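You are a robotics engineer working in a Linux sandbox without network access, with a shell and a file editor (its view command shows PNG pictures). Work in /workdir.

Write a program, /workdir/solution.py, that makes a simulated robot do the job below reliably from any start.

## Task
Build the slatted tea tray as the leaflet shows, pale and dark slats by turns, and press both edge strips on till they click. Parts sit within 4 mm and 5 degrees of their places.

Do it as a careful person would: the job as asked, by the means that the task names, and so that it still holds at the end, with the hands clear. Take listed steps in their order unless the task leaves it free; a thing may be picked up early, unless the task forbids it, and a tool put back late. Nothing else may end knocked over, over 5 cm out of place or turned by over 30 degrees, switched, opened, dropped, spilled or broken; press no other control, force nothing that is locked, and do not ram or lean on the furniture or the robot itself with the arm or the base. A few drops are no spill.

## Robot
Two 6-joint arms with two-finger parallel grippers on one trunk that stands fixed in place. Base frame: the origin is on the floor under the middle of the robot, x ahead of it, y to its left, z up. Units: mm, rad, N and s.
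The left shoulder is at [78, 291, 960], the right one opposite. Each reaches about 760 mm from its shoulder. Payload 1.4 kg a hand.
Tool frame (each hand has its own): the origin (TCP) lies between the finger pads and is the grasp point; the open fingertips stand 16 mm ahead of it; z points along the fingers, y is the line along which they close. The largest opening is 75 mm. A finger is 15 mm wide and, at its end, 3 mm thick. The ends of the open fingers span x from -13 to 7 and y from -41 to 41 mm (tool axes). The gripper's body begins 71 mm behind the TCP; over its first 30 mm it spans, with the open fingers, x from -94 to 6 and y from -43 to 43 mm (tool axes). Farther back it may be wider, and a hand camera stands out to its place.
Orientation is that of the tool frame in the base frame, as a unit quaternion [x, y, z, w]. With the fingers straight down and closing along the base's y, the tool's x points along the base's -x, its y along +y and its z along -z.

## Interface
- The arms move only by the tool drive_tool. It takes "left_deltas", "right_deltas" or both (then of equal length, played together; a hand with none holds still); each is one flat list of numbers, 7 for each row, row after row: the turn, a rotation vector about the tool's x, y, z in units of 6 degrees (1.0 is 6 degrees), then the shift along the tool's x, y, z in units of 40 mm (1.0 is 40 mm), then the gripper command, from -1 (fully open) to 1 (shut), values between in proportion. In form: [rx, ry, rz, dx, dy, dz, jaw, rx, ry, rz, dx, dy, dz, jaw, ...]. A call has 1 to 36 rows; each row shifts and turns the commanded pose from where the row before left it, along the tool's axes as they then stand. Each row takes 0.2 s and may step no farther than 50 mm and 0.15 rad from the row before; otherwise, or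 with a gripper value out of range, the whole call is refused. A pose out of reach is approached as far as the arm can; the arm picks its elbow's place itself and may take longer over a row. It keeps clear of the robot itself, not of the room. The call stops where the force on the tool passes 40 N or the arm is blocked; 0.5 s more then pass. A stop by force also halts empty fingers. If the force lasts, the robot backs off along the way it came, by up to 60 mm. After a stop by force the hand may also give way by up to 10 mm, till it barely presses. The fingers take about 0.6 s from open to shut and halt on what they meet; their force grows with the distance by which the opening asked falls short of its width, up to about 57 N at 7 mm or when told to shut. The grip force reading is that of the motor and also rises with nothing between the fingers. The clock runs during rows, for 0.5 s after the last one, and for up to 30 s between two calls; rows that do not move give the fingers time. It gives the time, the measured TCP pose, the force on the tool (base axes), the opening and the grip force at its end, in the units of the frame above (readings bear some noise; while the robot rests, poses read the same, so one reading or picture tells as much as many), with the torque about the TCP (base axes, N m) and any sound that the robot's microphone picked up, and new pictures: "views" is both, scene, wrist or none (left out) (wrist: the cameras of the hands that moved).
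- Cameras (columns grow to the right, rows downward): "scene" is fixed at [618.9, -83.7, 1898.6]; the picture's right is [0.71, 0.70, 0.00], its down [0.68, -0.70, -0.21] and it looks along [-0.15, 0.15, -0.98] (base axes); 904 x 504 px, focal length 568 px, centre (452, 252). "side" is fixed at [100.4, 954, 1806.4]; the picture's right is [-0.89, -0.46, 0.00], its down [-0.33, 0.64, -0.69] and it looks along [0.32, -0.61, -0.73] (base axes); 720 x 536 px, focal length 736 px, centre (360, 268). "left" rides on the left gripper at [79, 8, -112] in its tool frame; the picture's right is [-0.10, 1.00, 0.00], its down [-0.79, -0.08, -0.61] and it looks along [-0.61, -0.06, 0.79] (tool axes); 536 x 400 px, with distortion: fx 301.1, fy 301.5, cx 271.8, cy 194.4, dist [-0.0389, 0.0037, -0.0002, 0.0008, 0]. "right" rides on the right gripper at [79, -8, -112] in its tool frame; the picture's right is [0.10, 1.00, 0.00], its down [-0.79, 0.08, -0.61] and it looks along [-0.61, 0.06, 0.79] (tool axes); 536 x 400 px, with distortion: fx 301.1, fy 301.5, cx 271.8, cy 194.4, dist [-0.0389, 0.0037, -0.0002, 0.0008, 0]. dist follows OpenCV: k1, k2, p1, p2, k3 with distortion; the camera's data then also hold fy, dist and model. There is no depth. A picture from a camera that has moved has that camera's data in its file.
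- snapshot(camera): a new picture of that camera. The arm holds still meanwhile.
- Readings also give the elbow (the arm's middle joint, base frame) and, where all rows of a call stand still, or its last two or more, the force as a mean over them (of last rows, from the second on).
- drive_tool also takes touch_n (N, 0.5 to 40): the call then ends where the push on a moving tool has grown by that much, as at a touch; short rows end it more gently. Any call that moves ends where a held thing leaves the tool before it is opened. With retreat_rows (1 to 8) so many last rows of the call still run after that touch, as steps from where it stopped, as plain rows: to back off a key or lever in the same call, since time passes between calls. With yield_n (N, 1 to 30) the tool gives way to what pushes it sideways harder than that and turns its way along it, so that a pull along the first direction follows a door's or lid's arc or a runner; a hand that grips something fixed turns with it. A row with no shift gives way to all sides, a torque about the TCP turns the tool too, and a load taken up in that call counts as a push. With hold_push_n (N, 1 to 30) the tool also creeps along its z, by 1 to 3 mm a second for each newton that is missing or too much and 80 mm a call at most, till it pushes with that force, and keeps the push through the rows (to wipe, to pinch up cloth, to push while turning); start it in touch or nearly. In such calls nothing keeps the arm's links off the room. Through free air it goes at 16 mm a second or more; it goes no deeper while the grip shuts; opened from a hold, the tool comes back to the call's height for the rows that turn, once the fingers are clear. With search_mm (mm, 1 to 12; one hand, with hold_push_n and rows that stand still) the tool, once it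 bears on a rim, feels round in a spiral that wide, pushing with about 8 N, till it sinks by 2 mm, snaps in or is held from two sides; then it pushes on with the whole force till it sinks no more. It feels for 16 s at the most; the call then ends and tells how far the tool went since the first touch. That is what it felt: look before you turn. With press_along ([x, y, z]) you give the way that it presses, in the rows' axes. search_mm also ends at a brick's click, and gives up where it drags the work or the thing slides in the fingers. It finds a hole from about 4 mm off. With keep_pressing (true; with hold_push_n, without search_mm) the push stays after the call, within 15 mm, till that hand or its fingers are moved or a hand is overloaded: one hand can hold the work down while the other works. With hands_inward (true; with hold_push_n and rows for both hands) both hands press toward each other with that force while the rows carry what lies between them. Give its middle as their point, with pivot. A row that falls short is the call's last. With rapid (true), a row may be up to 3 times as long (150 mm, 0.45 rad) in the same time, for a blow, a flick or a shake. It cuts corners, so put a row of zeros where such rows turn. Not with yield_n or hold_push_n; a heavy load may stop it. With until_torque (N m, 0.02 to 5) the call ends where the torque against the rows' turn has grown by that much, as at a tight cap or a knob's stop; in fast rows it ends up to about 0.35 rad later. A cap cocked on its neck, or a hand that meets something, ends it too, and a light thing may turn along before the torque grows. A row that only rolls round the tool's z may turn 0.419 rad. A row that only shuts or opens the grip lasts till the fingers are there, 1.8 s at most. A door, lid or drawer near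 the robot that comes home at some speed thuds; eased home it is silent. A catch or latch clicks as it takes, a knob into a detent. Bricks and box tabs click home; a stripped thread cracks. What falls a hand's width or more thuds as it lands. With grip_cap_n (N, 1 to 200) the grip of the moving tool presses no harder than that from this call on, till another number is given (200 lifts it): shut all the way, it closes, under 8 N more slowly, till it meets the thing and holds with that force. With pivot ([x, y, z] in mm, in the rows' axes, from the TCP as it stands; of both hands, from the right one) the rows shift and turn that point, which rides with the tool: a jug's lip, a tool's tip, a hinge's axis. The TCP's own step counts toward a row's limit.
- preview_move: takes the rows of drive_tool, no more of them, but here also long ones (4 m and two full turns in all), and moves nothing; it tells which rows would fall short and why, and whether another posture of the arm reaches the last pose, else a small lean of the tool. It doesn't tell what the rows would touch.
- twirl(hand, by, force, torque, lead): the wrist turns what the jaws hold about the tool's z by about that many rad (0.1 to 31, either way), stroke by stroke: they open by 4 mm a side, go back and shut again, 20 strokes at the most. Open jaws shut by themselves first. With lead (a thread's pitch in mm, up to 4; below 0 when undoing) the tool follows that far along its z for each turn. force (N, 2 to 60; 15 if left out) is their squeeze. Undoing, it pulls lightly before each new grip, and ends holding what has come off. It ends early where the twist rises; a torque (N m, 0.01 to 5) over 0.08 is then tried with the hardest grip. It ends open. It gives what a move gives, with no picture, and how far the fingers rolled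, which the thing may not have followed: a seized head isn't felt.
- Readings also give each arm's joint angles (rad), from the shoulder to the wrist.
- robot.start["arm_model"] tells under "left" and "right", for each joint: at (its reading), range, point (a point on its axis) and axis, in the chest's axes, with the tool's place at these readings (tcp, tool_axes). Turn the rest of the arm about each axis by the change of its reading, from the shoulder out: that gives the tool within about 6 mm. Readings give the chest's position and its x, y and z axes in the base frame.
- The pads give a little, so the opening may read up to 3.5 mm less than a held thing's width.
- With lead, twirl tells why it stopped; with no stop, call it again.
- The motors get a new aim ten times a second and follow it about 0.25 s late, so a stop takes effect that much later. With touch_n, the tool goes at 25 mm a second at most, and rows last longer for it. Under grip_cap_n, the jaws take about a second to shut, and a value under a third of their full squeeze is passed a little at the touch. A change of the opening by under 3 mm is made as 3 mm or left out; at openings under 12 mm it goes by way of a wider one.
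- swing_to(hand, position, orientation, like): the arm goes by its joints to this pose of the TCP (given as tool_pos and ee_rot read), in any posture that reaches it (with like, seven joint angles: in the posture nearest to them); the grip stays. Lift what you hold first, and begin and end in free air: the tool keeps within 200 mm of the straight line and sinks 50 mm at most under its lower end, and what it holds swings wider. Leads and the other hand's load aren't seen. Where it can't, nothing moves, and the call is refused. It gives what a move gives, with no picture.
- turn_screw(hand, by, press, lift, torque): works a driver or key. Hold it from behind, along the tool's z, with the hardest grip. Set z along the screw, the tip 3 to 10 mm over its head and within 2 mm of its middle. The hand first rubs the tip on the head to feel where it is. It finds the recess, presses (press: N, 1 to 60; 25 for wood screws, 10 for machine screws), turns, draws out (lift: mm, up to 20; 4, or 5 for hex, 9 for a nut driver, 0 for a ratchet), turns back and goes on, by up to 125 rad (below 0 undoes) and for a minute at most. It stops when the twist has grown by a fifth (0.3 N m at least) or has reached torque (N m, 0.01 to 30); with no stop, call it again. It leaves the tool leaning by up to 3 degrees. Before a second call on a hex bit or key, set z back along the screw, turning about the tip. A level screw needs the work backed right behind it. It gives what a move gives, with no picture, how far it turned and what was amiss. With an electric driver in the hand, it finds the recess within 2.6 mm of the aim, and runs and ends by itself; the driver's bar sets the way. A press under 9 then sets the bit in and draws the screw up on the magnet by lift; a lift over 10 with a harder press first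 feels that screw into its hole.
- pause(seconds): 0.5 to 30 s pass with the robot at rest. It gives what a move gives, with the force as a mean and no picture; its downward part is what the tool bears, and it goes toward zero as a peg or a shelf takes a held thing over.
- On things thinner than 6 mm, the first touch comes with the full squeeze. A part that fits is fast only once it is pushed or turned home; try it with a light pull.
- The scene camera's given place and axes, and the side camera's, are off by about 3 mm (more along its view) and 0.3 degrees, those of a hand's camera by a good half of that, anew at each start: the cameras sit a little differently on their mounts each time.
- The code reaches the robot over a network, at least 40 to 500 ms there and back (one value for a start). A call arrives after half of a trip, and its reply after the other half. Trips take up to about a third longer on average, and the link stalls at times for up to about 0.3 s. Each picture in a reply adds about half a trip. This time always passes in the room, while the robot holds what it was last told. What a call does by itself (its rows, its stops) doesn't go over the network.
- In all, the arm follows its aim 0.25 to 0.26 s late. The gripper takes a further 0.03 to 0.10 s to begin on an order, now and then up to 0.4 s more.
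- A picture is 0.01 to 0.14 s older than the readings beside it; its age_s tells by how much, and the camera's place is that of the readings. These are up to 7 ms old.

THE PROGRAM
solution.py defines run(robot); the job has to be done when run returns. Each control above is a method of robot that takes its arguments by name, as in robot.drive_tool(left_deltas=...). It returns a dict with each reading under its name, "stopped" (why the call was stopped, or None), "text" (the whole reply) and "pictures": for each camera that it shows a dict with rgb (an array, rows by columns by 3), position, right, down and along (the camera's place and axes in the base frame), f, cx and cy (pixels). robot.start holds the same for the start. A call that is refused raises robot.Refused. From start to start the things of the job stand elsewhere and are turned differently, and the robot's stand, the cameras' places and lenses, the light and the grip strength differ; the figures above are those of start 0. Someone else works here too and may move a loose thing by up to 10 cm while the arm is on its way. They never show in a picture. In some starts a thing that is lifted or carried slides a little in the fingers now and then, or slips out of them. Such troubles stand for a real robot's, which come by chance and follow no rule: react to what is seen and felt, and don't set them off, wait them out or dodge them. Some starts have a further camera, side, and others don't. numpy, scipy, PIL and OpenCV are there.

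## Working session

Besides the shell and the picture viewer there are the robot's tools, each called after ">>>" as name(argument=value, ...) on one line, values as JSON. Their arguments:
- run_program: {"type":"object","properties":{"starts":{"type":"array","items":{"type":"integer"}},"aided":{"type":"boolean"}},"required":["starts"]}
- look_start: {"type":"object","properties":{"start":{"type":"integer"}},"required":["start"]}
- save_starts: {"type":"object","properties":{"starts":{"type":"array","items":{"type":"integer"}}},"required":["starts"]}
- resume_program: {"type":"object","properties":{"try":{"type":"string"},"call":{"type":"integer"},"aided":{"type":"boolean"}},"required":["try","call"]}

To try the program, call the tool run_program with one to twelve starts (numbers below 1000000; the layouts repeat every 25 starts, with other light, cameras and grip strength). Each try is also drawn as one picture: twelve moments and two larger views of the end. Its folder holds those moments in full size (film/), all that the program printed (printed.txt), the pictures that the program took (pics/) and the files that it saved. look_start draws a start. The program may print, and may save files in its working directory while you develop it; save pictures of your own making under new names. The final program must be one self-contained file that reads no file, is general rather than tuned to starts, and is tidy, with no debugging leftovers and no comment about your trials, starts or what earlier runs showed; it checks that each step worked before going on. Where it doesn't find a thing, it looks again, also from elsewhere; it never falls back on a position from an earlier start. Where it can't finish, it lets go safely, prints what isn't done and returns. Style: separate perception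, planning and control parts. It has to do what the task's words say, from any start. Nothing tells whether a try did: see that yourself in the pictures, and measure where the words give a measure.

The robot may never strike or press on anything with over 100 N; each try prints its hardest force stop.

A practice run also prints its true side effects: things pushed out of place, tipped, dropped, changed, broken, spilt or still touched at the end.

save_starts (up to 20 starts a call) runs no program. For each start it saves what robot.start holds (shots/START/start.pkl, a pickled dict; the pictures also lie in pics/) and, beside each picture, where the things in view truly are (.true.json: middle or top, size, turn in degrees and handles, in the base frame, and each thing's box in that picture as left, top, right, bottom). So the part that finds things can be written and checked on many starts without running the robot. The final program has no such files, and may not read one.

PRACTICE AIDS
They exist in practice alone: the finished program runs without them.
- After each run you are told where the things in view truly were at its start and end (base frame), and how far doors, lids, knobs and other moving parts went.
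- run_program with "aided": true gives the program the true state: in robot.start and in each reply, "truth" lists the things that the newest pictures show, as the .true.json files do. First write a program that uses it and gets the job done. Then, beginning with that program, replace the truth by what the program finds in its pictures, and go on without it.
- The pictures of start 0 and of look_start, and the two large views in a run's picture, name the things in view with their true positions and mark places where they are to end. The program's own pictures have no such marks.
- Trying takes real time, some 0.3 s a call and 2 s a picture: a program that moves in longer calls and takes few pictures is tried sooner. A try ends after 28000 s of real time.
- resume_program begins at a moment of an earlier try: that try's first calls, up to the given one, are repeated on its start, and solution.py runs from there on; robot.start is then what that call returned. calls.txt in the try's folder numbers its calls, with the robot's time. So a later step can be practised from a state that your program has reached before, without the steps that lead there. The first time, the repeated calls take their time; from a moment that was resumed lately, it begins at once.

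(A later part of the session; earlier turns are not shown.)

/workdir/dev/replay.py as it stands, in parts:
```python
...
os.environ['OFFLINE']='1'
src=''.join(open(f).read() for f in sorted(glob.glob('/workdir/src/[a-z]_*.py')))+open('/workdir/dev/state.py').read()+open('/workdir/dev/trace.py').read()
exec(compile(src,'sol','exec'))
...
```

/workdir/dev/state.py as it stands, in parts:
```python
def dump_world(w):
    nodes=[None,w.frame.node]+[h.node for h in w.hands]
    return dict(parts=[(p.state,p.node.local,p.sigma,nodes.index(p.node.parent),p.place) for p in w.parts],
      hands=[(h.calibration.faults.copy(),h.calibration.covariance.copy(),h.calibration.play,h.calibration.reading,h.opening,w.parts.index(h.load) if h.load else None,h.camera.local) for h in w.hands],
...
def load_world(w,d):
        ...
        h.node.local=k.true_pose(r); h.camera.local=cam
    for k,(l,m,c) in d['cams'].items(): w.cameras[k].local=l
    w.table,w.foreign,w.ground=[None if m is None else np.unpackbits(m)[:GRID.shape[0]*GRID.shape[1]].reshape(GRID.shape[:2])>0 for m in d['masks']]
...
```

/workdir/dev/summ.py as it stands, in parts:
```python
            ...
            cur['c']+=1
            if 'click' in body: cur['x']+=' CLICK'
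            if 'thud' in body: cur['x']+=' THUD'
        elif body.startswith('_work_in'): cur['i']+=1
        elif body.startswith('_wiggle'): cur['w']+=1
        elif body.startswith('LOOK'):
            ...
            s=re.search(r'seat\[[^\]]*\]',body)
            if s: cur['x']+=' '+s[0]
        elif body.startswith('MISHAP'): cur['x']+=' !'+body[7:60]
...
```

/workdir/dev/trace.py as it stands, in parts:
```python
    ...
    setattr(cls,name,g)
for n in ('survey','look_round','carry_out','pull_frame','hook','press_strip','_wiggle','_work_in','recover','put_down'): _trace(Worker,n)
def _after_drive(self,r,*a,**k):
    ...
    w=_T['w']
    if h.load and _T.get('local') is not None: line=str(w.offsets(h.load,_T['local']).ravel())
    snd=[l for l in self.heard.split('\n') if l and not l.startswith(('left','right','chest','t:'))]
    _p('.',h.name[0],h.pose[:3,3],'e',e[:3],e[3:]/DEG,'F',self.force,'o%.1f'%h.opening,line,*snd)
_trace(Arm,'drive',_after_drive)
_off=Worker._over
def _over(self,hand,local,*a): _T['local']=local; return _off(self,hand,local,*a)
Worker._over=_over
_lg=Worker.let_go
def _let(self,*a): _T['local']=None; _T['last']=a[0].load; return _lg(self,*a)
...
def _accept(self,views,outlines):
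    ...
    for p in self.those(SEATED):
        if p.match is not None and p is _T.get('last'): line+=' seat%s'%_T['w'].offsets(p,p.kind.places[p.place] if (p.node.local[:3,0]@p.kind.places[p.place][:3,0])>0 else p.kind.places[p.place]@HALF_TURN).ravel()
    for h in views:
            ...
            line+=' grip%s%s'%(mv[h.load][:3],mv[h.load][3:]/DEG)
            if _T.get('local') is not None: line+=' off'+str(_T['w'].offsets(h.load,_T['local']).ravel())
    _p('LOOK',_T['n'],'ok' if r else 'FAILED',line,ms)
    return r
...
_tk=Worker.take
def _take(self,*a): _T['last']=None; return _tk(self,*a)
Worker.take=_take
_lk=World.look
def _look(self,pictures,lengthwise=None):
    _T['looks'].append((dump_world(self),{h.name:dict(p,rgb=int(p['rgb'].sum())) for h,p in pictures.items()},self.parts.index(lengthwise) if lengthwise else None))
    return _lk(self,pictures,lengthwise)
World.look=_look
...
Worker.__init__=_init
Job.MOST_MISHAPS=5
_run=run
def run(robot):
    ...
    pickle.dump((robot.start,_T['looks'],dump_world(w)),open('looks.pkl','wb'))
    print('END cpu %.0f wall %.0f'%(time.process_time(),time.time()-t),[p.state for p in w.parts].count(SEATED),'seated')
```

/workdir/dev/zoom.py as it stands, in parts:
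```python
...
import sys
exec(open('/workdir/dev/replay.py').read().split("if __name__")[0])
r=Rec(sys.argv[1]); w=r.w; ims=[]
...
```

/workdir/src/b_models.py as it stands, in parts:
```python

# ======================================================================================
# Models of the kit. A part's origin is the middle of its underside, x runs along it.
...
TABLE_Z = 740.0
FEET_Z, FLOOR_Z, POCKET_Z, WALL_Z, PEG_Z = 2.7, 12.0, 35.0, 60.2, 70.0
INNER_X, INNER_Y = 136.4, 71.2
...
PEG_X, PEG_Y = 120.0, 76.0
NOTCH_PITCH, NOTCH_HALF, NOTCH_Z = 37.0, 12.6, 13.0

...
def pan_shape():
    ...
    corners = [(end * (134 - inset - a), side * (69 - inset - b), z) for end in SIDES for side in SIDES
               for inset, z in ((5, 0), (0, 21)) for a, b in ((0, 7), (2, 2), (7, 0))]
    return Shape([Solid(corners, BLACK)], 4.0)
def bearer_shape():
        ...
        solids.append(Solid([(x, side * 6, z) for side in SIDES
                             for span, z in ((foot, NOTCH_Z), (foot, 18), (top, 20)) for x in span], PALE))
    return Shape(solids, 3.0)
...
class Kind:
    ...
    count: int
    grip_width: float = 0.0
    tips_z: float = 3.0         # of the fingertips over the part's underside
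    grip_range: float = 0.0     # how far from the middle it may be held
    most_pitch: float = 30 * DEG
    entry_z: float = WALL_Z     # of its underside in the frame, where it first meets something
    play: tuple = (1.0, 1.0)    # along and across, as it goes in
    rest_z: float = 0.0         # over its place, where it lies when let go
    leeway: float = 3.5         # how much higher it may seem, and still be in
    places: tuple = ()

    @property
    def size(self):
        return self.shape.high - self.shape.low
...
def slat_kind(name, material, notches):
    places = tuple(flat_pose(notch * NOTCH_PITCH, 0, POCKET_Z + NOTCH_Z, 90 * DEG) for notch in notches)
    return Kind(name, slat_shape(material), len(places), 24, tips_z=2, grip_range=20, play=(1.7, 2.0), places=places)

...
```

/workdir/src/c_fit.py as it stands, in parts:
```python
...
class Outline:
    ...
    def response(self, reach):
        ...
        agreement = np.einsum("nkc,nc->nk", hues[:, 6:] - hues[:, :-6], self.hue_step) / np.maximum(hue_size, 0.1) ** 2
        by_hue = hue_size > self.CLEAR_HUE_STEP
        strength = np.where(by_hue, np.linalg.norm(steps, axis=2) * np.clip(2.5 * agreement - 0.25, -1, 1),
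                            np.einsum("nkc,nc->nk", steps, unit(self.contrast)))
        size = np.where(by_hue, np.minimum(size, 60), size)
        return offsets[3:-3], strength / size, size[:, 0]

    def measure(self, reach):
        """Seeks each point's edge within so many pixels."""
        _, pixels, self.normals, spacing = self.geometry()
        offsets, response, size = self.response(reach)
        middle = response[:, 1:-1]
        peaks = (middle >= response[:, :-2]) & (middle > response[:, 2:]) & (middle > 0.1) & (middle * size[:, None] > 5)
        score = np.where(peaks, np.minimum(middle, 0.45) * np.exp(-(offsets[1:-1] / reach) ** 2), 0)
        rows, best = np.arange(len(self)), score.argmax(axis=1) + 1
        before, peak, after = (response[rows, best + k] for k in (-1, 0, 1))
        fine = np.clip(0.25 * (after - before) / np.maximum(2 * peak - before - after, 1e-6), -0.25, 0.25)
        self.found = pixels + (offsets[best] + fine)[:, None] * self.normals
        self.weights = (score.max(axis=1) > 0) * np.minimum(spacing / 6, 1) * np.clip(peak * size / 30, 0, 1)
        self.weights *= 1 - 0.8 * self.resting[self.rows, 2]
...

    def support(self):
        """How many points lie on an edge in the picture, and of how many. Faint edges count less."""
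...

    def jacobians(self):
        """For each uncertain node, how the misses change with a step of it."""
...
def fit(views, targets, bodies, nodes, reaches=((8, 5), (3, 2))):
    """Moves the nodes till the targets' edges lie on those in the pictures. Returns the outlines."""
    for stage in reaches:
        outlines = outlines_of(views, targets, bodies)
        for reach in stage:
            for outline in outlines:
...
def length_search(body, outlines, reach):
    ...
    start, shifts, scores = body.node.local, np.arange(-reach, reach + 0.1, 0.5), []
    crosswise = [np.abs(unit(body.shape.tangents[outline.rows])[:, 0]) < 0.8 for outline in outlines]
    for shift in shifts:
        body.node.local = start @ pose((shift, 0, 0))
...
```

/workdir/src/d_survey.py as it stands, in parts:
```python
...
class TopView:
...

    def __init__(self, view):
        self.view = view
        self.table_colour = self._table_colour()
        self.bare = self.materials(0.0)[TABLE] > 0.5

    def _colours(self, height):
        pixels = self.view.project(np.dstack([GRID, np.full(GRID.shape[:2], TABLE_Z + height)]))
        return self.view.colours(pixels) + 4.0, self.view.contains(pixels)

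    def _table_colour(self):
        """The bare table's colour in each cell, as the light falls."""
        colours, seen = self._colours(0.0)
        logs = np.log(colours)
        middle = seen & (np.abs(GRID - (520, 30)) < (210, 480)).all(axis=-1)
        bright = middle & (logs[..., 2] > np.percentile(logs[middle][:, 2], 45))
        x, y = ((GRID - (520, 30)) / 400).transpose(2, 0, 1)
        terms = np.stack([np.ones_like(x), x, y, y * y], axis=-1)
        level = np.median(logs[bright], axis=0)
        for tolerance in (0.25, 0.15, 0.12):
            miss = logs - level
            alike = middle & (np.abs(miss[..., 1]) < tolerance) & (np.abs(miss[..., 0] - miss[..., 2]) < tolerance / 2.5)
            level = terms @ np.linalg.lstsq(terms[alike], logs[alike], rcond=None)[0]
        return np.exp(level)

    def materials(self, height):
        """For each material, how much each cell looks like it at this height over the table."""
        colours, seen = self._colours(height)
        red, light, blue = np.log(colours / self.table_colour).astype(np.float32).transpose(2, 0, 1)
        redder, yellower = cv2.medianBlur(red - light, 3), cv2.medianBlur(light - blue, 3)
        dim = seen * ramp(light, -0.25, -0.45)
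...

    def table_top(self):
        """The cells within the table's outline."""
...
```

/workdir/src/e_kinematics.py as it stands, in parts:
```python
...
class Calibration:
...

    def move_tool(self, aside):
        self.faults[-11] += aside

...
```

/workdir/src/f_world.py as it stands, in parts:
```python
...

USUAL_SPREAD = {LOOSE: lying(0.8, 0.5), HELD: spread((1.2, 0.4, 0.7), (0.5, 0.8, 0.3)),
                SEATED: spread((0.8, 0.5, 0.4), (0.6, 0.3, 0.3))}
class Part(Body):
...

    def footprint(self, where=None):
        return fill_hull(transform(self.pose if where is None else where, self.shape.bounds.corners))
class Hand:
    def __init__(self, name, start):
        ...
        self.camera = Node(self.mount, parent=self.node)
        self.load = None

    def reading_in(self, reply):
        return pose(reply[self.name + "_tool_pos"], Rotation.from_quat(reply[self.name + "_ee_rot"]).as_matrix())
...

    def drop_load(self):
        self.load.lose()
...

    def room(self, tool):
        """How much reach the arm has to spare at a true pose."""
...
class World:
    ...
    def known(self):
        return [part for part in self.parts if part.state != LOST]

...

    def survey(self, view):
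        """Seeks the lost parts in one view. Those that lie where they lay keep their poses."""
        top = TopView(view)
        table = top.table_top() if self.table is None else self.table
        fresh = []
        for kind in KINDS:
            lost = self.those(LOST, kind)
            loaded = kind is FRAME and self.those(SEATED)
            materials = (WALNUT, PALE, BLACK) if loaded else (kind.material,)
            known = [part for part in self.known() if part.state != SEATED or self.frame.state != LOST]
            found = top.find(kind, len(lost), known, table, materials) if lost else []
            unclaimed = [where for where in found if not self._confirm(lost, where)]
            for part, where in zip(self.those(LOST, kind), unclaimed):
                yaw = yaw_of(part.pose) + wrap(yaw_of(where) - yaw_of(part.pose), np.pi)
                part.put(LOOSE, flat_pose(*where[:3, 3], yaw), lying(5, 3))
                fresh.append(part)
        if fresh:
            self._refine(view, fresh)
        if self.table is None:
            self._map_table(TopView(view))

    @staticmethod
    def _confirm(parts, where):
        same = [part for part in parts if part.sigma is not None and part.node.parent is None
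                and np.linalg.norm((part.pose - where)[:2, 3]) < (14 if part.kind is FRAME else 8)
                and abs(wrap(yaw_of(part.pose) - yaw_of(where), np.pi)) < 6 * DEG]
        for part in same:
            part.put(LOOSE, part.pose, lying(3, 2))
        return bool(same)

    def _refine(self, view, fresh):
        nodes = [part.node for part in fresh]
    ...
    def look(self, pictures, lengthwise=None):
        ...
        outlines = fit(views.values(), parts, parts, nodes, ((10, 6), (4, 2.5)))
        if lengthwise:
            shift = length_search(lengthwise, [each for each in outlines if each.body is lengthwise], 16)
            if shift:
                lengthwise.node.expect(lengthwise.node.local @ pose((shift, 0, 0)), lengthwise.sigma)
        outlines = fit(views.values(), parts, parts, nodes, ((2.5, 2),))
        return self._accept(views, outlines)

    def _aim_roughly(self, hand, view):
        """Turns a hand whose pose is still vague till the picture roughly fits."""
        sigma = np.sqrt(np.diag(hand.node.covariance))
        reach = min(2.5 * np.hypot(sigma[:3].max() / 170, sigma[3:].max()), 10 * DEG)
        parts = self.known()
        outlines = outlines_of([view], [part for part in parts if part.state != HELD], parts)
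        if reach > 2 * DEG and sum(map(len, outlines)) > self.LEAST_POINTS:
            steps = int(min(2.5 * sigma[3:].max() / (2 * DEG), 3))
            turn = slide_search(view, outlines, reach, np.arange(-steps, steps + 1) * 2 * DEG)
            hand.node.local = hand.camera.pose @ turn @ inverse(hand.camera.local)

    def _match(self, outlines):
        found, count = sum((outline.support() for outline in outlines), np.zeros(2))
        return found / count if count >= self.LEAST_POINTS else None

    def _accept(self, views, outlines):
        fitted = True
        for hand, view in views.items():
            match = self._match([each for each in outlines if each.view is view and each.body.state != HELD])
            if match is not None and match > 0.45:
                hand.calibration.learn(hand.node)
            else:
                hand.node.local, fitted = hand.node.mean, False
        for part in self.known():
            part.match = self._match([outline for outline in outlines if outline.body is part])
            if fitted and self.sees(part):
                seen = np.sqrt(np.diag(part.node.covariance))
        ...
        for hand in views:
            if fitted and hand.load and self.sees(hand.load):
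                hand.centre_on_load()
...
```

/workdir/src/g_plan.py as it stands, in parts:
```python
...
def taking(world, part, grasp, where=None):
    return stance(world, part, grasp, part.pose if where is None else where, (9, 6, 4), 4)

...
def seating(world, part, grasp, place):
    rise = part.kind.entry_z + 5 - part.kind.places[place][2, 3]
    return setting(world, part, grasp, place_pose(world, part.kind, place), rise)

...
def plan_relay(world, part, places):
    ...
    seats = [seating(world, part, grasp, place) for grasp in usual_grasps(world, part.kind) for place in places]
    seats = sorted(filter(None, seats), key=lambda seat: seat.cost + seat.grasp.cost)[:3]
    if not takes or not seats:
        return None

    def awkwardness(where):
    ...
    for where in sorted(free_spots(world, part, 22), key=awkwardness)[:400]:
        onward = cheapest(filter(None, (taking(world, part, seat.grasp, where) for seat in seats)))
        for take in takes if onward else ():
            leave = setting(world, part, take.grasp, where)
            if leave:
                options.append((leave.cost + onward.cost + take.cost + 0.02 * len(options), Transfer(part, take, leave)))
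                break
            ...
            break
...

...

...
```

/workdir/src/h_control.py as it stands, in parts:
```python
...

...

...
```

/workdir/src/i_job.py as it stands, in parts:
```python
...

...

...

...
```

View /tmp/m.jpg

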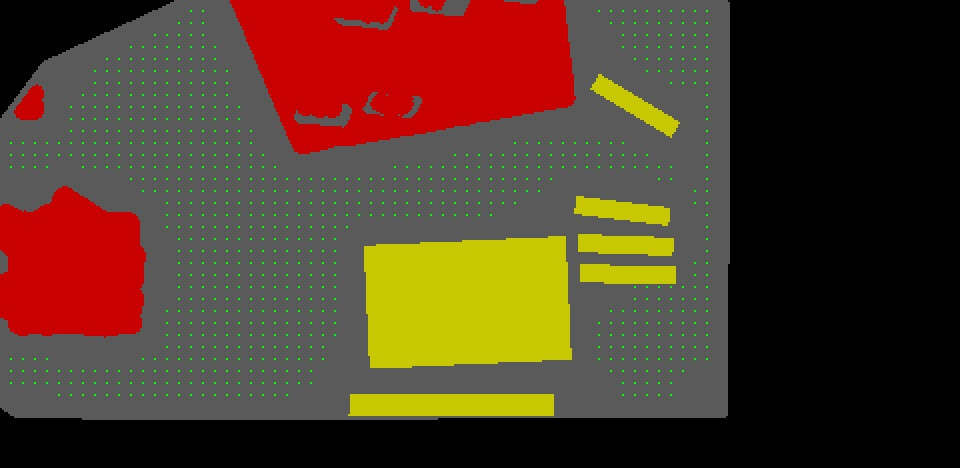

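```bash
cd /workdir && cp -r src /tmp/src_014 && cat > /tmp/e1.py <<'E'
import sys; sys.path.insert(0,'/workdir/dev')
from ed import *
# ---------- models
f='src/b_models.py'
sub(f,"FEET_Z, FLOOR_Z, POCKET_Z, WALL_Z, PEG_Z = 2.7, 12.0, 35.0, 60.2, 70.0","FEET_Z, FLOOR_Z, POCKET_Z, WALL_Z, PEG_Z = 3.2, 12.0, 35.5, 60.6, 70.2")
sub(f,"NOTCH_PITCH, NOTCH_HALF, NOTCH_Z = 37.0, 12.6, 13.0","NOTCH_PITCH, NOTCH_HALF, NOTCH_Z = 37.0, 12.6, 12.8")
sub(f,"for inset, z in ((5, 0), (0, 21))","for inset, z in ((5, 0), (-0.2, 21.5))")
sub(f,"(foot, 18), (top, 20))","(foot, 18), (top, 20.3))")
between(f,"    grip_width: float = 0.0","    @property\n    def size",'''    grip_width: float = 0.0
    grip_range: float = 0.0     # how far from the middle it may be held
    tips_z: float = 0.5         # of the fingertips over its underside
    most_pitch: float = 30 * DEG
    bearing: float = 0.0        # from its middle to the two points that have to find their way in
    entry_z: float = WALL_Z     # of its underside in the frame, where these may catch
    end_room: float = 2.4       # how far it may be shifted lengthwise to let one end in first
    rest_z: float = 0.0         # over its place, where it lies when let go
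    leeway: float = 3.7         # how much higher it may seem, and still be in
    places: tuple = ()

''')
between(f,"    return Kind(name, slat_shape","KINDS = ",'''    return Kind(name, slat_shape(material), len(places), 24, 20, bearing=69.5, places=places)


FRAME = Kind("frame", frame_shape(), 1)
PAN = Kind("drip pan", pan_shape(), 1, 10, 24, tips_z=3, most_pitch=25 * DEG, bearing=134, entry_z=WALL_Z - 19.5,
           leeway=14, places=(flat_pose(0, 0, FLOOR_Z),))
BEARER = Kind("bearer", bearer_shape(), 2, 12, 56, bearing=143, end_room=2.0, leeway=7,
              places=tuple(flat_pose(0, side * POCKET_Y, POCKET_Z) for side in SIDES))
PALE_SLAT = slat_kind("pale slat", PALE, (-3, -1, 1, 3))
DARK_SLAT = slat_kind("dark slat", DARK, (-2, 0, 2))
STRIP = Kind("edge strip", strip_shape(), 2, 30, 60, bearing=PEG_X, entry_z=PEG_Z, end_room=0, rest_z=1.2, leeway=4,
             places=tuple(flat_pose(0, side * PEG_Y, WALL_Z) for side in SIDES))
''')
# ---------- fit
f='src/c_fit.py'
between(f,"        by_hue = hue_size > self.CLEAR_HUE_STEP","        self.found = pixels",'''        by_hue = hue_size > self.CLEAR_HUE_STEP
        steepness = np.where(by_hue, np.linalg.norm(steps, axis=2), np.einsum("nkc,nc->nk", steps, unit(self.contrast)))
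        strength = steepness * np.where(by_hue, np.clip(2.5 * agreement - 0.25, -1, 1), 1)
        size = np.where(by_hue, np.minimum(size, 60), size)
        return offsets[3:-3], strength / size, size[:, 0], steepness

    def measure(self, reach):
        """Seeks each point's edge within so many pixels."""
        _, pixels, self.normals, spacing = self.geometry()
        offsets, response, size, steepness = self.response(reach)
        middle = response[:, 1:-1]
        peaks = (middle >= response[:, :-2]) & (middle > response[:, 2:]) & (middle > 0.1) & (middle * size[:, None] > 5)
        score = np.where(peaks, np.minimum(middle, 0.45) * np.exp(-(offsets[1:-1] / reach) ** 2), 0)
        rows, best = np.arange(len(self)), score.argmax(axis=1) + 1
        before, peak, after = (steepness[rows, best + k] for k in (-1, 0, 1))
        fine = np.clip(0.25 * (after - before) / np.maximum(2 * peak - before - after, 1e-6), -0.6, 0.6)
''')
sub(f,"np.clip(peak * size / 30, 0, 1)","np.clip(response[rows, best] * size / 30, 0, 1)")
between(f,"    def support(self):","    def jacobians",'''    def crosswise(self):
        """Which of the points lie on edges that tell the body's place along its length."""
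        return np.abs(unit(self.body.shape.tangents[self.rows])[:, 0]) < 0.8

    def support(self, ends_only=False):
        """How many points lie on an edge in the picture, and of how many. Faint edges count less."""
        worth = np.where(np.linalg.norm(self.hue_step, axis=1) > 0.1, 1.0, 0.3) * (self.crosswise() if ends_only else 1)
        return np.array([worth @ ((self.weights > 0) & (np.abs(self.misses()) < 1.2)), worth.sum()])

''')
sub(f,"    crosswise = [np.abs(unit(body.shape.tangents[outline.rows])[:, 0]) < 0.8 for outline in outlines]\n","    crosswise = [outline.crosswise() for outline in outlines]\n")
sub(f,'''    for stage in reaches:
        outlines = outlines_of(views, targets, bodies)
        for reach in stage:''','''    for stage in reaches:
        outlines = outlines_of(views, targets, bodies)
        for reach in stage:''')
# ---------- survey
f='src/d_survey.py'
between(f,"    def __init__(self, view):","    def materials",'''    def __init__(self, view):
        self.view = view
        cells = np.dstack([GRID, np.full(GRID.shape[:2], TABLE_Z)])
        self.open = view.cast(cells.reshape(-1, 3), [])[0].reshape(GRID.shape[:2]) > 0.98
        self.table_colour = self._table_colour()
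        self.bare = self.materials(0.0)[TABLE] > 0.5

    def _colours(self, height):
        pixels = self.view.project(np.dstack([GRID, np.full(GRID.shape[:2], TABLE_Z + height)]))
        return self.view.colours(pixels) + 4.0, self.view.contains(pixels) & self.open

    def _table_colour(self):
        """The bare table's colour in each cell, as the light falls."""
        colours, seen = self._colours(0.0)
        logs = np.log(colours)
        middle = seen & (np.abs(GRID - (520, 30)) < (210, 480)).all(axis=-1)
        if middle.sum() < 500:
            return COLOURS[TABLE]
        usual = np.median(logs[middle & (logs[..., 2] >= np.percentile(logs[middle][:, 2], 45))], axis=0)
        x, y = ((GRID - GRID[middle].mean(axis=0)) / 400).transpose(2, 0, 1)
        terms, light = np.stack([np.ones_like(x), x, y, y * y], axis=-1), 0.0
        for tolerance in (0.25, 0.15, 0.12):
            miss = logs - usual - light
            alike = middle & (np.abs(miss[..., 1]) < tolerance) & (np.abs(miss[..., 0] - miss[..., 2]) < tolerance / 2.5)
            known = terms[alike]
            light = terms @ np.linalg.solve(known.T @ known + 5 * np.eye(4), known.T @ (logs[alike] - usual))
        return np.exp(usual + np.clip(light, -0.5, 0.5))

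''')
sub(f,'''    def table_top(self):''','''    def shows_gone(self, body):
        """Whether there is bare table where the body should show."""
        return distance_inside(self.silhouette(body, 0.0) & self.bare).max() > 6

    def table_top(self):''')
# ---------- calibration
f='src/e_kinematics.py'
sub(f,'''    def move_tool(self, aside):
        self.faults[-11] += aside''','''    def move_tool(self, shift):
        self.faults[-12:-9] += shift''')
# ---------- world
f='src/f_world.py'
between(f,"USUAL_SPREAD = ","    def footprint",'''USUAL_SPREAD = {LOOSE: lying(0.8, 0.5), HELD: spread((0.4, 0.1, 0.3), (0.2, 0.4, 0.1)),
                SEATED: spread((0.6, 0.4, 0.3), (0.4, 0.2, 0.2))}
NEW_GRIP_SPREAD = spread((1.2, 1.2, 0.8), (1.0, 1.0, 0.6))
SLID_GRIP_SPREAD = spread((4.0, 0.3, 4.0), (0.6, 4.0, 0.3))


class Part(Body):
    def __init__(self, kind):
        super().__init__(kind.shape, Node(pose()))
        self.kind, self.state, self.sigma = kind, LOST, None
        self.place = None           # its number among the kind's places, once it is seated
        self.match = None           # the share of its edges found in the last look, if it was in view
        self.ends_match = None      # the same for the edges across it
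        self.maybe_unmoved = False  # it is lost, but no picture has shown it gone
        self.clicked = False

    def put(self, state, where, sigma, parent=None):
        self.state, self.sigma, self.node.parent = state, sigma, parent
        self.node.expect(where if parent is None else inverse(parent.pose) @ where, sigma)

    def lose(self):
        """It is no longer known where the part is; its pose is where it was last."""
        self.maybe_unmoved, self.place = self.state == LOOSE, None
        self.put(LOST, self.pose, None)

''')
sub(f,"        self.load = None\n\n    def reading_in","        self.load, self.grip_is_new = None, False\n\n    def reading_in")
between(f,"    def drop_load(self):","    def room(self",'''    def take_load(self, part):
        """The fingers have shut on a part, which they centre and square."""
        held = inverse(self.pose) @ part.pose
        along, across = unit(held[:3, 0] * (1, 0, 1)), np.array([0, np.sign(held[1, 1]), 0])
        held = pose(held[:3, 3] * (1, 0, 1), np.c_[along, across, np.cross(along, across)])
        part.put(HELD, self.pose @ held, NEW_GRIP_SPREAD, self.node)
        self.load, self.grip_is_new = part, True

    def drop_load(self):
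        self.load.lose()
        self.load = None

    def _move_tool(self, shift):
        """The fingers lie by this shift from where they were thought to, as seen from the camera."""
        for node in [self.camera] + ([self.load.node] if self.load else []):
            node.local = pose(-shift) @ node.local
        self.calibration.move_tool(shift)
        self.note(self.reading)

    def centre_on_load(self):
        """A held part lies midway between the pads, which tells how far aside the camera truly sits."""
        aside = inverse(self.load.node.local)[1, 3] * -self.load.node.local[1, 1]
        self._move_tool(np.array([0, 0.6 * aside, 0]))
        self.grip_is_new = False

    def tips_height(self):
        return transform(self.pose, hand_points(0))[:, 2].min() - TABLE_Z

    def tips_on_table(self):
        """The fingertips touch the table, which tells how far ahead of the camera they truly are."""
        self._move_tool(np.array([0, 0, 0.6 * np.clip(self.tips_height() + 0.7, -3, 3)]))

''')
sub(f,'''        return [part for part in self.parts if part.state != LOST]''','''        unknown = (LOST, SEATED) if self.frame.state == LOST else (LOST,)
        return [part for part in self.parts if part.state not in unknown]''')
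between(f,"    def survey(self, view):","    def _refine",'''    def survey(self, view):
        """Notes which parts one view shows gone, and seeks all lost parts in it."""
        top = TopView(view)
        table = top.table_top() if self.table is None else self.table
        for part in self.parts:
            if (part.state == LOOSE or part.state == LOST and part.maybe_unmoved) and top.shows_gone(part):
                part.lose()
                part.maybe_unmoved = False
        fresh = []
        for kind in KINDS:
            lost = self.those(LOST, kind)
            materials = (WALNUT, PALE, BLACK) if kind is FRAME and self.those(SEATED) else (kind.material,)
            for part, where in zip(lost, top.find(kind, len(lost), self.known(), table, materials) if lost else ()):
                yaw = yaw_of(part.pose) + wrap(yaw_of(where) - yaw_of(part.pose), np.pi)
                part.put(LOOSE, flat_pose(*where[:3, 3], yaw), lying(5, 3))
                fresh.append(part)
        if fresh:
            self._refine(view, fresh)
        if self.table is None:
            self._map_table(TopView(view))

    def trust_unmoved(self):
        """Parts that are found nowhere else, and that no view shows gone, still lie where they lay."""
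        for part in self.those(LOST):
            if part.maybe_unmoved:
                part.put(LOOSE, part.pose, lying(3, 2))

''')
between(f,"        if lengthwise:\n","    def _aim_roughly",'''        if lengthwise:
            shift = length_search(lengthwise, [each for each in outlines if each.body is lengthwise], 16)
            if shift:
                lengthwise.node.expect(lengthwise.node.local @ pose((shift, 0, 0)), lengthwise.sigma)
        for hand in views:
            if hand.load:
                self._follow_slide(hand.load, views.values())
        outlines = fit(views.values(), parts, parts, nodes, ((2.5, 2),))
        return self._accept(views, outlines)

    def _follow_slide(self, part, views):
        """Moves a held part in the plane of the pads, if the pictures clearly fit better that way."""
        node = part.node
        prior, grip = node.mean, node.local

        def trial(start, sigma, reaches):
            node.expect(start, sigma)
            return self._match(fit(views, [part], self.known(), [node], reaches)) or 0.0, node.local

        match = trial(grip, part.sigma, ((2,),))[0]
        trials = [trial(grip, SLID_GRIP_SPREAD, ((10, 6), (4, 2)))] if match < 0.9 else []
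        if max([match] + [each[0] for each in trials]) < 0.7:
            pads = pose(TIP * 0.7)
            trials += [trial(pads @ step_pose(np.array([0, 0, out, 0, turn * DEG, 0])) @ inverse(pads) @ grip,
                             SLID_GRIP_SPREAD, ((12, 8), (5, 2))) for turn in range(-28, 29, 4) for out in (0, 6)]
        best, slid = max(trials, key=lambda each: each[0], default=(0.0, None))
        if best > max(match + 0.1, self.GOOD_MATCH):
            node.expect(slid, NEW_GRIP_SPREAD)
        else:
            node.expect(prior, part.sigma)
            node.local = grip

''')
between(f,"    def _match(self","    def _accept",'''    def _match(self, outlines, ends_only=False):
        found, count = sum((outline.support(ends_only) for outline in outlines), np.zeros(2))
        return found / count if count >= self.LEAST_POINTS / (2 if ends_only else 1) else None

''')
sub(f,'''            part.match = self._match([outline for outline in outlines if outline.body is part])
''','''            own = [outline for outline in outlines if outline.body is part]
            part.match, part.ends_match = self._match(own), self._match(own, ends_only=True)
''')
sub(f,"if fitted and hand.load and self.sees(hand.load):","if fitted and hand.load and hand.grip_is_new and self.sees(hand.load):")
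# ---------- plans
f='src/g_plan.py'
sub(f,"(9, 6, 4), 4)","(9, 6, 4), 9)")
sub(f,"    rise = part.kind.entry_z + 5 - part.kind.places[place][2, 3]\n","    rise = max(part.kind.entry_z, WALL_Z) + 5 - part.kind.places[place][2, 3]\n")
between(f,"    seats = sorted(filter(None, seats)","    if not takes or not seats",'''    seats = sorted(filter(None, seats), key=lambda seat: seat.cost + seat.grasp.cost)
    seats = [next(each for each in seats if each.grasp.pitch == pitch) for pitch in {seat.grasp.pitch for seat in seats}]
    seats.sort(key=lambda seat: seat.cost + seat.grasp.cost)
''')
sub(f,'''        onward = cheapest(filter(None, (taking(world, part, seat.grasp, where) for seat in seats)))
        for take in takes if onward else ():
            leave = setting(world, part, take.grasp, where)
            if leave:
                options.append((leave.cost + onward.cost + take.cost + 0.02 * len(options), Transfer(part, take, leave)))
                break
''','''        again = ((taking(world, part, seat.grasp, where), seat) for seat in seats)
        onward = min((Transfer(part, take, seat).cost for take, seat in again if take), default=None)
        for take in takes if onward is not None else ():
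            leave = setting(world, part, take.grasp, where)
            if leave:
                options.append((leave.cost + onward + take.cost + 0.02 * len(options), Transfer(part, take, leave)))
                break
''')
sub(f,'''def front_spot(world''','''class Fitting:
    """The way of a held part into a place, told by how far its two bearing points lie from theirs.

    Such offsets are two rows of along, across and up. The end under the hand's camera goes in
    first, well clear of the wall before it, and is then drawn up to that wall to let in the other.
    """

    TILT, STEP, CAUGHT = np.array([0.0, 8.5]), 9.0, 4.0

    def __init__(self, world, part, place, where):
        self.world, self.part, self.kind, self.place = world, part, part.kind, place
        self.local = part.kind.places[place]
        if where[:3, 0] @ self.pose[:3, 0] < 0:
            self.local = self.local @ HALF_TURN
        self.entry = self.kind.entry_z - self.local[2, 3]

    @property
    def pose(self):
        return self.world.frame.pose @ self.local

    def offsets(self):
        points = np.outer(SIDES, (self.kind.bearing, 0, 0))
        return transform(inverse(self.pose) @ self.part.pose, points) - points

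    def heights(self):
        return self.offsets()[:, 2]

    def tool(self, offsets):
        """The pose of the tool that has the part at these offsets."""
        _, across, up = (offsets[1] - offsets[0]) / (2 * self.kind.bearing)
        return self.pose @ pose(offsets.mean(axis=0), rotation((0, -up, across))) @ inverse(self.part.node.local)

    def hover(self, rise=5.0):
        """The offsets at which the part is lined up, clear of walls and pegs."""
        height = max(self.kind.entry_z, WALL_Z) + rise - self.local[2, 3]
        return np.c_[np.full(2, self.kind.end_room), np.zeros(2), height + self.TILT]

    def inside(self):
        return self.heights() < self.entry - self.CAUGHT

    def next_landing(self, aside):
        """The offsets from which the next landing starts, those it aims at, and which ends are in doubt."""
        heights, inside, room = self.heights(), self.inside(), self.kind.end_room
        if inside.all():
            along, doubtful = 0.0, np.ones(2, bool)
            start, goal = np.full(2, heights.max() + 3), np.full(2, max(heights.max() - 14, self.kind.rest_z - 7))
        elif inside.any():
            along, doubtful = -room if inside[0] else room, ~inside
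            start, goal = np.where(inside, self.entry - self.STEP - 1, self.entry + 4), np.full(2, self.entry - self.STEP)
        else:
            along, doubtful = room, np.ones(2, bool)
            start, goal = self.entry + 3 + self.TILT, self.entry - self.STEP + self.TILT
        flat = np.c_[np.full(2, along), aside * doubtful]
        return np.c_[flat, start], np.c_[flat, goal], doubtful

    def sweep(self, goal, doubtful):
        """Offsets that wipe the doubtful ends to and fro across their openings, or round them for pegs."""
        phases = np.linspace(0, 4 * np.pi, 17)[1:]
        sizes = np.interp(phases, (0, 1.5, 6, 4 * np.pi), (3, 6.5, 6, 0))
        wipes = np.c_[sizes * np.cos(phases) * (self.kind.end_room == 0) * 0.7, sizes * np.sin(phases), 0 * phases]
        return [goal + np.outer(doubtful, wipe) for wipe in wipes]

    def is_down(self):
        return self.heights().max() < self.kind.rest_z + self.kind.leeway

    def is_in(self):
        return self.is_down() and (np.abs(self.offsets()[:, :2]) < 3.5).all()


def front_spot(world''')
# ---------- control
f='src/h_control.py'
sub(f,'''        self.heard += reply["text"]
''','''        self.heard += str(reply.get("heard") or "")
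''')
between(f,"    def steer(self","    def relax",'''    def steer(self, tool):
        """Trims toward a pose that lies no higher than the hand, without ever drawing the command up."""
        miss = 0.7 * miss_between(self.hand.pose, tool)
        miss[2] = min(miss[2] * 1.2, 0)
        self.drive(self._line(self.command, self._reachable(nudged(self.command, miss)), 5))
        self.trim = miss_between(self.hand.reading, self.command)
        self.trim[2] = np.clip(self.trim[2], -4.5, -2)

    def follow(self, tools):
        """Goes through these poses, one a row."""
        self.drive([self._command_for(tool) for tool in tools])

    def ease(self):
        """Takes the push off a hand that has been lowered onto something, with the next move."""
        return shifted(self.command, max(0, self.lag - 4) * UP)

''')
# ---------- job
f='src/i_job.py'
between(f,"    def look_for(self","    def go(self",'''    def look_for(self, part, *hands):
        """Looks, and makes sure that the part is where it is thought to be."""
        if not (self.look(*hands, lengthwise=None if part.kind is FRAME else part) and self.world.sees(part)):
            part.lose()
            raise Mishap(f"the {part.kind.name} is not where it was")

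''')
between(f,"    def approach(self","    def look_round",'''    def approach(self, hand, tool, watch=None):
        """Goes over a pose, after the other hand has made way; that one may watch from a pose."""
        other = self.other(hand)

        def crowded(own, others):
            return hand.side * (own[1, 3] - others[1, 3]) < 200 and np.linalg.norm((own - others)[:2, 3]) < 330

        if watch is not None:
            self.arms[other].set_opening(75)
        if watch is not None and not crowded(hand.pose, watch):
            self.go(other, watch)
        elif crowded(tool, other.pose):
            self.park(other)
        self.arms[hand].travel(tool)
        if watch is not None:
            self.go(other, watch)

    def survey(self):
        """Finds all that lies loose: with the fixed cameras, and what these miss with the hands' own."""
        world = self.world
        for hand in world.hands:
            self.park(hand)
        for name in world.cameras:
            if name == "scene" or world.those(LOST):
                world.survey(world.fixed_view(name, self.robot.snapshot(camera=name)["pictures"][name]))
        if world.those(LOST):
            self.look_round()
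        world.trust_unmoved()

''')
between(f,"        arm.slide(tool(), pace=8)\n","    def tool_for",'''        arm.slide(tool(4), pace=8)
        arm.settle(tool(4), 2.0, 1.2 * DEG, tries=2, upright=0.7)
        if part.pose[2, 3] < TABLE_Z + 4:
            self._touch_down(hand, tool(), on_table=kind is not PAN)
        if hand.pose[2, 3] > tool(7)[2, 3]:
            part.lose()
            raise Mishap(f"the fingers did not get down round the {kind.name}")
        arm.open_to(0)
        if abs(hand.opening - kind.grip_width) > 4:
            part.lose()
            raise Mishap(f"the fingers did not close on the {kind.name}")
        hand.take_load(part)

    def _touch_down(self, hand, tool, on_table):
        """Lowers the fingertips till they rest lightly on what is under them."""
        arm = self.arms[hand]
        arm.trim[2] = -3.5
        arm.slide(shifted(tool, -6 * UP), pace=6)
        if on_table and abs(hand.tips_height()) < 6:
            hand.tips_on_table()
        arm.ease()

''')
between(f,"    def seat(self","    def pull_frame",'''    def seat(self, hand, transfer):
        """Lines the load up over its place in the frame, works it in, and lets go."""
        world, arm, part, watcher = self.world, self.arms[hand], hand.load, self.other(hand)
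        fitting = Fitting(world, part, transfer.place, transfer.leave.where)
        self.approach(hand, fitting.tool(fitting.hover()), watch_pose(watcher, fitting.pose[:3, 3]))
        for _ in range(4):
            self._line_up(hand, fitting)
            if self._work_in(arm, fitting):
                self._look_at_load(hand)
                if fitting.is_in():
                    break
            arm.slide(fitting.tool(fitting.hover(28)), pace=8)
        else:
            raise Mishap(f"the {part.kind.name} does not go in")
        arm.ease()
        rest = shifted(fitting.pose, part.kind.rest_z * UP)
        self.let_go(hand, transfer.leave.opening).put(SEATED, rest, spread((1.5, 1.0, 2.0), (1.5, 1.0, 0.7)), world.frame.node)
        part.place = transfer.place
        arm.rise()
        self.look_for(part, hand, watcher)

    def _look_at_load(self, hand):
        part, frame = hand.load, self.world.frame
        if not (self.look(hand, self.other(hand), lengthwise=part) and self.world.sees(frame)):
            frame.lose()
            raise Mishap("the frame is not where it was")
        if not self.world.sees(part):
            raise Mishap(f"the {part.kind.name} has shifted in the fingers")

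    def _line_up(self, hand, fitting):
        """Comes down over the place, and steers till both hands' cameras show the load in line."""
        arm, hover = self.arms[hand], fitting.hover()

        def in_line(tolerance):
            miss = fitting.offsets() - hover
            return (np.abs(miss[:, :2]) < tolerance).all() and miss[:, 2].mean() < 3 and np.ptp(miss[:, 2]) < 3

        self._look_at_load(hand)
        tool = fitting.tool(fitting.hover(-fitting.hover(0)[0, 2]))
        if hand.room(tool) < 4 or clearance(self.world, tool, hand.opening) < -2:
            raise Mishap(f"the {fitting.kind.name} lies askew in the fingers")
        for _ in range(3):
            for _ in range(3):
                if not in_line(1.0):
                    arm.steer(fitting.tool(hover))
                if arm.lag > 12:
                    raise Mishap(f"something is in the way of the {fitting.kind.name}")
            self._look_at_load(hand)
            if in_line(2.5):
                break

    def _work_in(self, arm, fitting):
        """Lands the load lightly, again and again, till both ends are in and down. Tells whether they are."""
        search, misses = (0, 0, 1.2, -1.2, 2.4, -2.4), 0
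        for _ in range(18):
            start, goal, doubtful = fitting.next_landing(search[misses])
            ends_in, height = fitting.inside().sum(), fitting.heights().max()

            def got_on():
                return fitting.inside().sum() > ends_in if ends_in < 2 else fitting.heights().max() < height - 4

            if misses or (ends_in < 2 and (fitting.heights() < start[:, 2] - 3)[doubtful].any()):
                arm.slide(shifted(fitting.tool(start), 9 * UP), pace=8)
            arm.slide(fitting.tool(goal), pace=5)
            if fitting.is_down() and (not got_on() or fitting.heights().max() < fitting.kind.rest_z + 1.5):
                return True
            landed = fitting.offsets()
            arm.trim += 0.6 * miss_between(fitting.tool(landed), fitting.tool(np.c_[goal[:, :2], landed[:, 2]]))
            if not got_on():
                arm.follow([fitting.tool(offsets) for offsets in fitting.sweep(goal, doubtful)])
            misses = 0 if got_on() else misses + 1
            if misses == len(search):
                break
        return False

''')
sub(f,'''        arm.slide(shifted(hand.pose, -6 * unit(push.shift) + 25 * UP))
''','''        part.lose()
        arm.slide(shifted(hand.pose, -6 * unit(push.shift) + 25 * UP))
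''')
sub(f,'f"a {part.kind.name} is out of reach"','f"one {part.kind.name} is out of reach"')
sub(f,'f"a {kind.name} is not to be seen"','f"one {kind.name} is not to be seen"')
between(f,"    def press_strip(self","# =======",'''    def press_strip(self, part):
        """Presses on the middle of the strip, harder and harder, till it clicks home."""
        spot = np.array([0, 0, STRIP.size[2]])
        push = plan_press(self.world, transform(part.pose, spot))
        if push is None:
            raise Mishap("no hand reaches the edge strip")
        arm = self.arms[push.hand]
        arm.set_opening(0)
        self.approach(push.hand, push.tool)
        self.look_for(self.world.frame, push.hand)
        outward = unit((part.pose - self.world.frame.pose)[:3, 3] * (1, 1, 0))
        tool = fingertips_at(transform(part.pose, spot) + 3 * outward, push.tool[:3, :3])
        arm.slide(shifted(tool, 8 * UP))
        arm.settle(shifted(tool, 8 * UP), 2.0, 1.5 * DEG)
        for depth in range(18, 76, 5):
            arm.slide(shifted(tool, -depth * UP), pace=4)
            done = part.clicked or np.linalg.norm(arm.force) > 34
            part.clicked |= "snap" in arm.heard or "click" in arm.heard
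            if done:
                break
        arm.slide(shifted(tool, 18 * UP), pace=10)
        arm.rise()
        if not part.clicked:
            raise Mishap("the edge strip did not click")


''')
sub(f,'''        self.worker.carry_out(transfer)
        if kind is STRIP and transfer.place is not None:
            self.worker.press_strip(transfer.part)
''','''        self.worker.carry_out(transfer)
''')
sub(f,'''        if kinds and not self.make_room():
            self.advance(kinds[0])
        return bool(kinds)
''','''        unpressed = [part for part in self.world.those(SEATED, STRIP) if not part.clicked]
        if unpressed and kinds in ([], [STRIP]):
            self.worker.press_strip(unpressed[0])
        elif kinds and not self.make_room():
            self.advance(kinds[0])
        return bool(kinds or unpressed)
''')
f='src/h_control.py'
between(f,"    def ease(self):","    def relax",'''    def ease(self):
        """Takes the push off a hand that has been lowered onto something."""
        self.drive([shifted(self.command, max(0, self.lag - 4) * UP)])

''')
E
python3 /tmp/e1.py && grep -n "hand_points(0)" src/*.py
```

```text
src/f_world.py:97:        return transform(self.pose, hand_points(0))[:, 2].min() - TABLE_Z
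src/h_control.py:92:        points = hand_points(0)
```

```bash
cd /workdir && cat > /tmp/e2.py <<'E'
import sys; sys.path.insert(0,'/workdir/dev')
from ed import *
f='src/i_job.py'
sub(f,'''            part.lose()
            raise Mishap(f"the {part.kind.name} is not where it was")''','''            if part.state == LOOSE:
                part.lose()
            raise Mishap(f"the {part.kind.name} is not where it was")''')
f='src/g_plan.py'
sub(f,"def watch_pose(hand, point, distance=290.0):","def watch_pose(hand, point, distance=275.0):")
f='dev/trace.py'
sub(f,"'press_strip','_wiggle','_work_in'","'press_strip','_work_in'")
sub(f,"line=str(w.offsets(h.load,_T['local']).ravel())","line=str(_T['local'].offsets().ravel())")
sub(f,"    snd=[l for l in self.heard.split('\\n') if l and not l.startswith(('left','right','chest','t:'))]","    snd=['HEARD '+self.heard] if self.heard else []")
between(f,"_off=Worker._over","_lg=Worker",'''_fi=Fitting.__init__
def _finit(self,*a): _fi(self,*a); _T['local']=_T['fit']=self
Fitting.__init__=_finit
_trace(Arm,'follow')
_trace(Hand,'_move_tool',lambda self,r,s:_p('tool',self.name,s))
_fs=World._follow_slide
def _follow(self,part,views):
    g=part.node.mean; t=time.time(); _fs(self,part,views)
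    if part.node.mean is not g:
        s=step_between(g,part.node.mean); _p('SLID',s[:3],s[3:]/DEG,'%.1fs'%(time.time()-t))
World._follow_slide=_follow
''')
sub(f,'''' seat%s'%_T['w'].offsets(p,p.kind.places[p.place] if (p.node.local[:3,0]@p.kind.places[p.place][:3,0])>0 else p.kind.places[p.place]@HALF_TURN).ravel()''','''' seat%s'%_T['fit'].offsets().ravel()''')
sub(f,"' off'+str(_T['w'].offsets(h.load,_T['local']).ravel())","' off'+str(_T['local'].offsets().ravel())")
sub(f,'''    _p('LOOK',_T['n']''','''    lw=_T.get('lw')
    if lw: line+=' M%s/%s'%tuple('-' if m is None else '%d'%(m*100) for m in (lw.match,lw.ends_match))
    _p('LOOK',_T['n']''')
sub(f,"def _look(self,pictures,lengthwise=None):\n","def _look(self,pictures,lengthwise=None):\n    _T['lw']=lengthwise\n")
sub(f,"def _take(self,*a): _T['last']=None;","def _take(self,*a): _T['last']=_T['local']=None;")
sub(f,"Job.MOST_MISHAPS=5","Job.MOST_MISHAPS=6")
sub(f,"[p.state for p in w.parts].count(SEATED),'seated')","[p.state for p in w.parts].count(SEATED),'seated',sum(p.clicked for p in w.parts),'clicked')")
f='dev/summ.py'
sub(f,"if 'click' in body: cur['x']+=' CLICK'\n            if 'thud' in body: cur['x']+=' THUD'","if 'HEARD' in body: cur['x']+=' '+body.split('HEARD ')[1].upper()")
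sub(f,"elif body.startswith('_wiggle'): cur['w']+=1","elif body.startswith('follow'): cur['w']+=1\n        elif body.startswith('SLID'): cur['x']+=' '+re.sub(r'\\.\\d','',body)")
sub(f,"if s: cur['x']+=' '+s[0]","if s and 'seat' not in cur['x']:\n                v=[abs(float(x)) for x in s[0][5:-1].split()]\n                if max(v)>2: cur['x']+=' '+s[0]")
f='dev/state.py'
sub(f,"nodes.index(p.node.parent),p.place) for p in w.parts],","nodes.index(p.node.parent),p.place) for p in w.parts],clicked=[p.clicked for p in w.parts],")
sub(f,"    for k,(l,m,c) in d['cams']","    for p,c in zip(w.parts,d.get('clicked',[])): p.clicked=c\n    for k,(l,m,c) in d['cams']")
E
python3 /tmp/e2.py && dev/b && cat > /tmp/t.py <<'E'
exec(open('/workdir/dev/replay.py').read().split("if __name__")[0])
os.makedirs('/tmp/rp',exist_ok=True); os.chdir('/tmp/rp')
for run,looks in (('014_start8',(117,65,75,81)),('014_start3',(19,27,66,83,93,117)),('014_start2',(19,20,21,160))):
    r=Rec(run)
    for n in looks:
        pics,lw=r.load(n); _T['n']=n-1
        for h in r.w.hands:
            if h.load: h.load.sigma=NEW_GRIP_SPREAD if n not in (20,21,27) else USUAL_SPREAD[HELD]
        t=time.time(); r.w.look(pics,lw); print('   %.1fs'%(time.time()-t))
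E
python3 /tmp/t.py 2>&1 | sed -E 's/ +/ /g' | cut -c1-220
```

```text
2247 lines
 0.0 #0 SLID [-2.1 1.8 15.7] [-0.4 12.7 0.2] 1.0s
 0.0 #0 LOOK 117 ok l[-0.5 0.8 0.3][ 0.1 -0. -0.1] r[-0.3 0.1 -0.5][ 0. 0.1 -0. ] grip[ 0.1 -1.1 0.1][-0.8 -0.1 -0.8] M83/76 fr92 dr0 be74 be61 pa73 pa73 da83
 2.0s
 0.0 #0 LOOK 65 ok l[ 0.3 0.5 -0.5][-0.1 0.1 -0.2] r[-0.6 0.4 0.6][ 0.1 -0.1 -0.1] grip[-3.1 -0.2 -3.2][ 0.4 0.7 -0.2] M94/83 fr87 dr51 pa94*
 0.9s
 0.0 #0 LOOK 75 ok l[-0.7 -0.3 0.7][-0.2 0.1 0.1] r[-0.6 -0.1 0.7][-0. -0.2 -0.1] grip[-2.9 0.1 1.1][-0. 0.7 -0.1] M97/95 fr87 pa97*
 0.9s
 0.0 #0 LOOK 81 ok l[-0.4 -0.1 0.3][-0. 0.1 -0. ] r[-0.5 -0.3 0.6][-0.1 0.1 -0.2] grip[-2.1 -0.1 1.5][ 0.2 0.3 -0. ] M89/100 fr87 pa89*
 0.9s
 0.0 #0 LOOK 19 ok l[-0.3 -0.3 0.3][-0.1 0. 0. ] r[1. 0.5 1.2][ 0.4 -0.4 -0.1] grip[-0.3 -0.2 -6.2][ 0.4 -0.5 -0.3] M97/100 fr91 dr97*
 0.8s
 0.0 #0 SLID [-8.5 0.7 -1.6] [ 0.1 10.7 -0.3] 1.3s
 0.0 #0 LOOK 27 ok l[-0.4 -0.1 -0.2][ 0.2 -0.1 0.1] r[-0.4 0.4 0.5][ 0.1 0.1 -0.1] grip[ 0.3 0.4 -0.5][-0.1 0.3 0.2] M74/83 fr91 dr74
 2.1s
 0.0 #0 LOOK 66 ok l[ 1.2 -0.2 -0.9][-0.1 0.1 -0.2] r[-0.7 1.5 1.7][ 0.3 -0.1 -0. ] grip[-2.1 -0. 2.1][ 0.4 0.8 -0. ] M90/85 fr89* be85* pa90*
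 0.9s
 0.0 #0 LOOK 83 ok l[-1. 0.6 0.9][-0.1 -0.3 0. ] r[-0.4 -0.3 -0.4][-0. 0.1 0.1] grip[-2. 0.3 1.7][-0.3 0.3 -0. ] M90/76 fr91 pa90*
 1.1s
 0.0 #0 LOOK 93 ok l[-1.2 0.7 -0.2][-0.2 -0.3 -0.1] r[-0.3 -0.6 -0.2][-0.1 0. 0. ] grip[-3.2 0.1 1.7][-0.1 0.4 -0.3] M96/96 fr92 dr55 be69 pa62 pa96*
 1.0s
 0.0 #0 SLID [ 9.4 0. -1.1] [-0.1 -0.8 0.2] 0.0s
 0.0 #0 LOOK 117 ok r[ 0.2 0. -0.1][-0. 0.1 -0. ] grip[ 0.4 -0. -0.1][ 0. -0. 0.] M73/80 fr73 da73
 0.5s
 0.0 #0 LOOK 19 ok l[-0.1 0.1 0. ][-0.1 0.1 0. ] r[ 0.1 -0.3 -1.3][ 0.4 -0.1 0.1] grip[-0.6 0.3 -0.6][ 0.2 0.2 -0.2] M93/95 fr90 dr93
 0.9s
 0.0 #0 SLID [ 2.9 -1.7 1.6] [-0.3 -0. 0. ] 0.1s
 0.0 #0 LOOK 20 ok l[-0.4 -0.5 0.2][-0. 0.1 0.1] r[ 0.2 -0.2 -0.3][-0.1 -0.1 -0. ] grip[-0.1 -0.1 0. ][ 0.1 -0. -0. ] M96/96 fr90 dr96
 0.9s
 0.0 #0 SLID [ 3.1 -1.8 2. ] [-0.1 0. 0. ] 0.1s
 0.0 #0 LOOK 21 ok l[ 0.6 0.5 -0.3][ 0. 0.1 -0. ] r[ 0.4 -0.3 -0.3][-0.1 -0.1 -0. ] grip[ 0.2 -0.2 0.1][ 0.3 -0.1 -0. ] M97/96 fr93 dr97
 0.9s
 0.0 #0 LOOK 160 ok l[-0.3 -0.1 -0.1][-0.1 0. -0.2] r[-0.8 0.9 0. ][ 0.1 -0. 0.1] grip[-0.8 0. 0.6][ 0.4 -0.1 0. ] M76/54 fr88 ed0 ed76 be70
 1.2s
```

```bash
cd /workdir && cat > /tmp/t.py <<'E'
exec(open('/workdir/dev/replay.py').read().split("if __name__")[0])
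r=Rec('014_start2'); w=r.w; keep={}
def acc(self,views,outlines): keep.update(v=views,o=outlines); return True
World._accept=acc; World._follow_slide=lambda *a:None
pics,lw=r.load(19); h=w.hands[0]; grip=h.load.node.local; cam=h.camera.local
ims=[]
for n in (19,20,21):
    pics,lw=r.load(n)
    h.load.node.local=h.camera.local@inverse(cam)@grip; h.load.sigma=spread(0.05,0.02)
    w.look(pics,None); g=w.hands[1]; v=keep['v'][g]; S=4.5
    raw=cv2.resize(pics[g]['rgb'][...,::-1],None,fx=S,fy=S,interpolation=cv2.INTER_CUBIC); ov=overlay({g:v},keep['o'],S)
    c=(slice(int(120*S),int(225*S)),slice(int(200*S),int(350*S))); f=lambda im:(255*(im/255.)**0.5).astype(np.uint8)
    ims.append(np.hstack([f(raw[c]),f(ov[c])])); print(step_between(h.node.mean,h.node.local))
cv2.imwrite('/tmp/m.jpg',np.vstack(ims))
E
python3 /tmp/t.py
```

```text
[-0.4 -0.3  0.2 -0.   0.   0. ]
[-0.8 -0.6  0.4 -0.   0.   0. ]
[ 0.7  0.4 -0.4 -0.   0.  -0. ]
```

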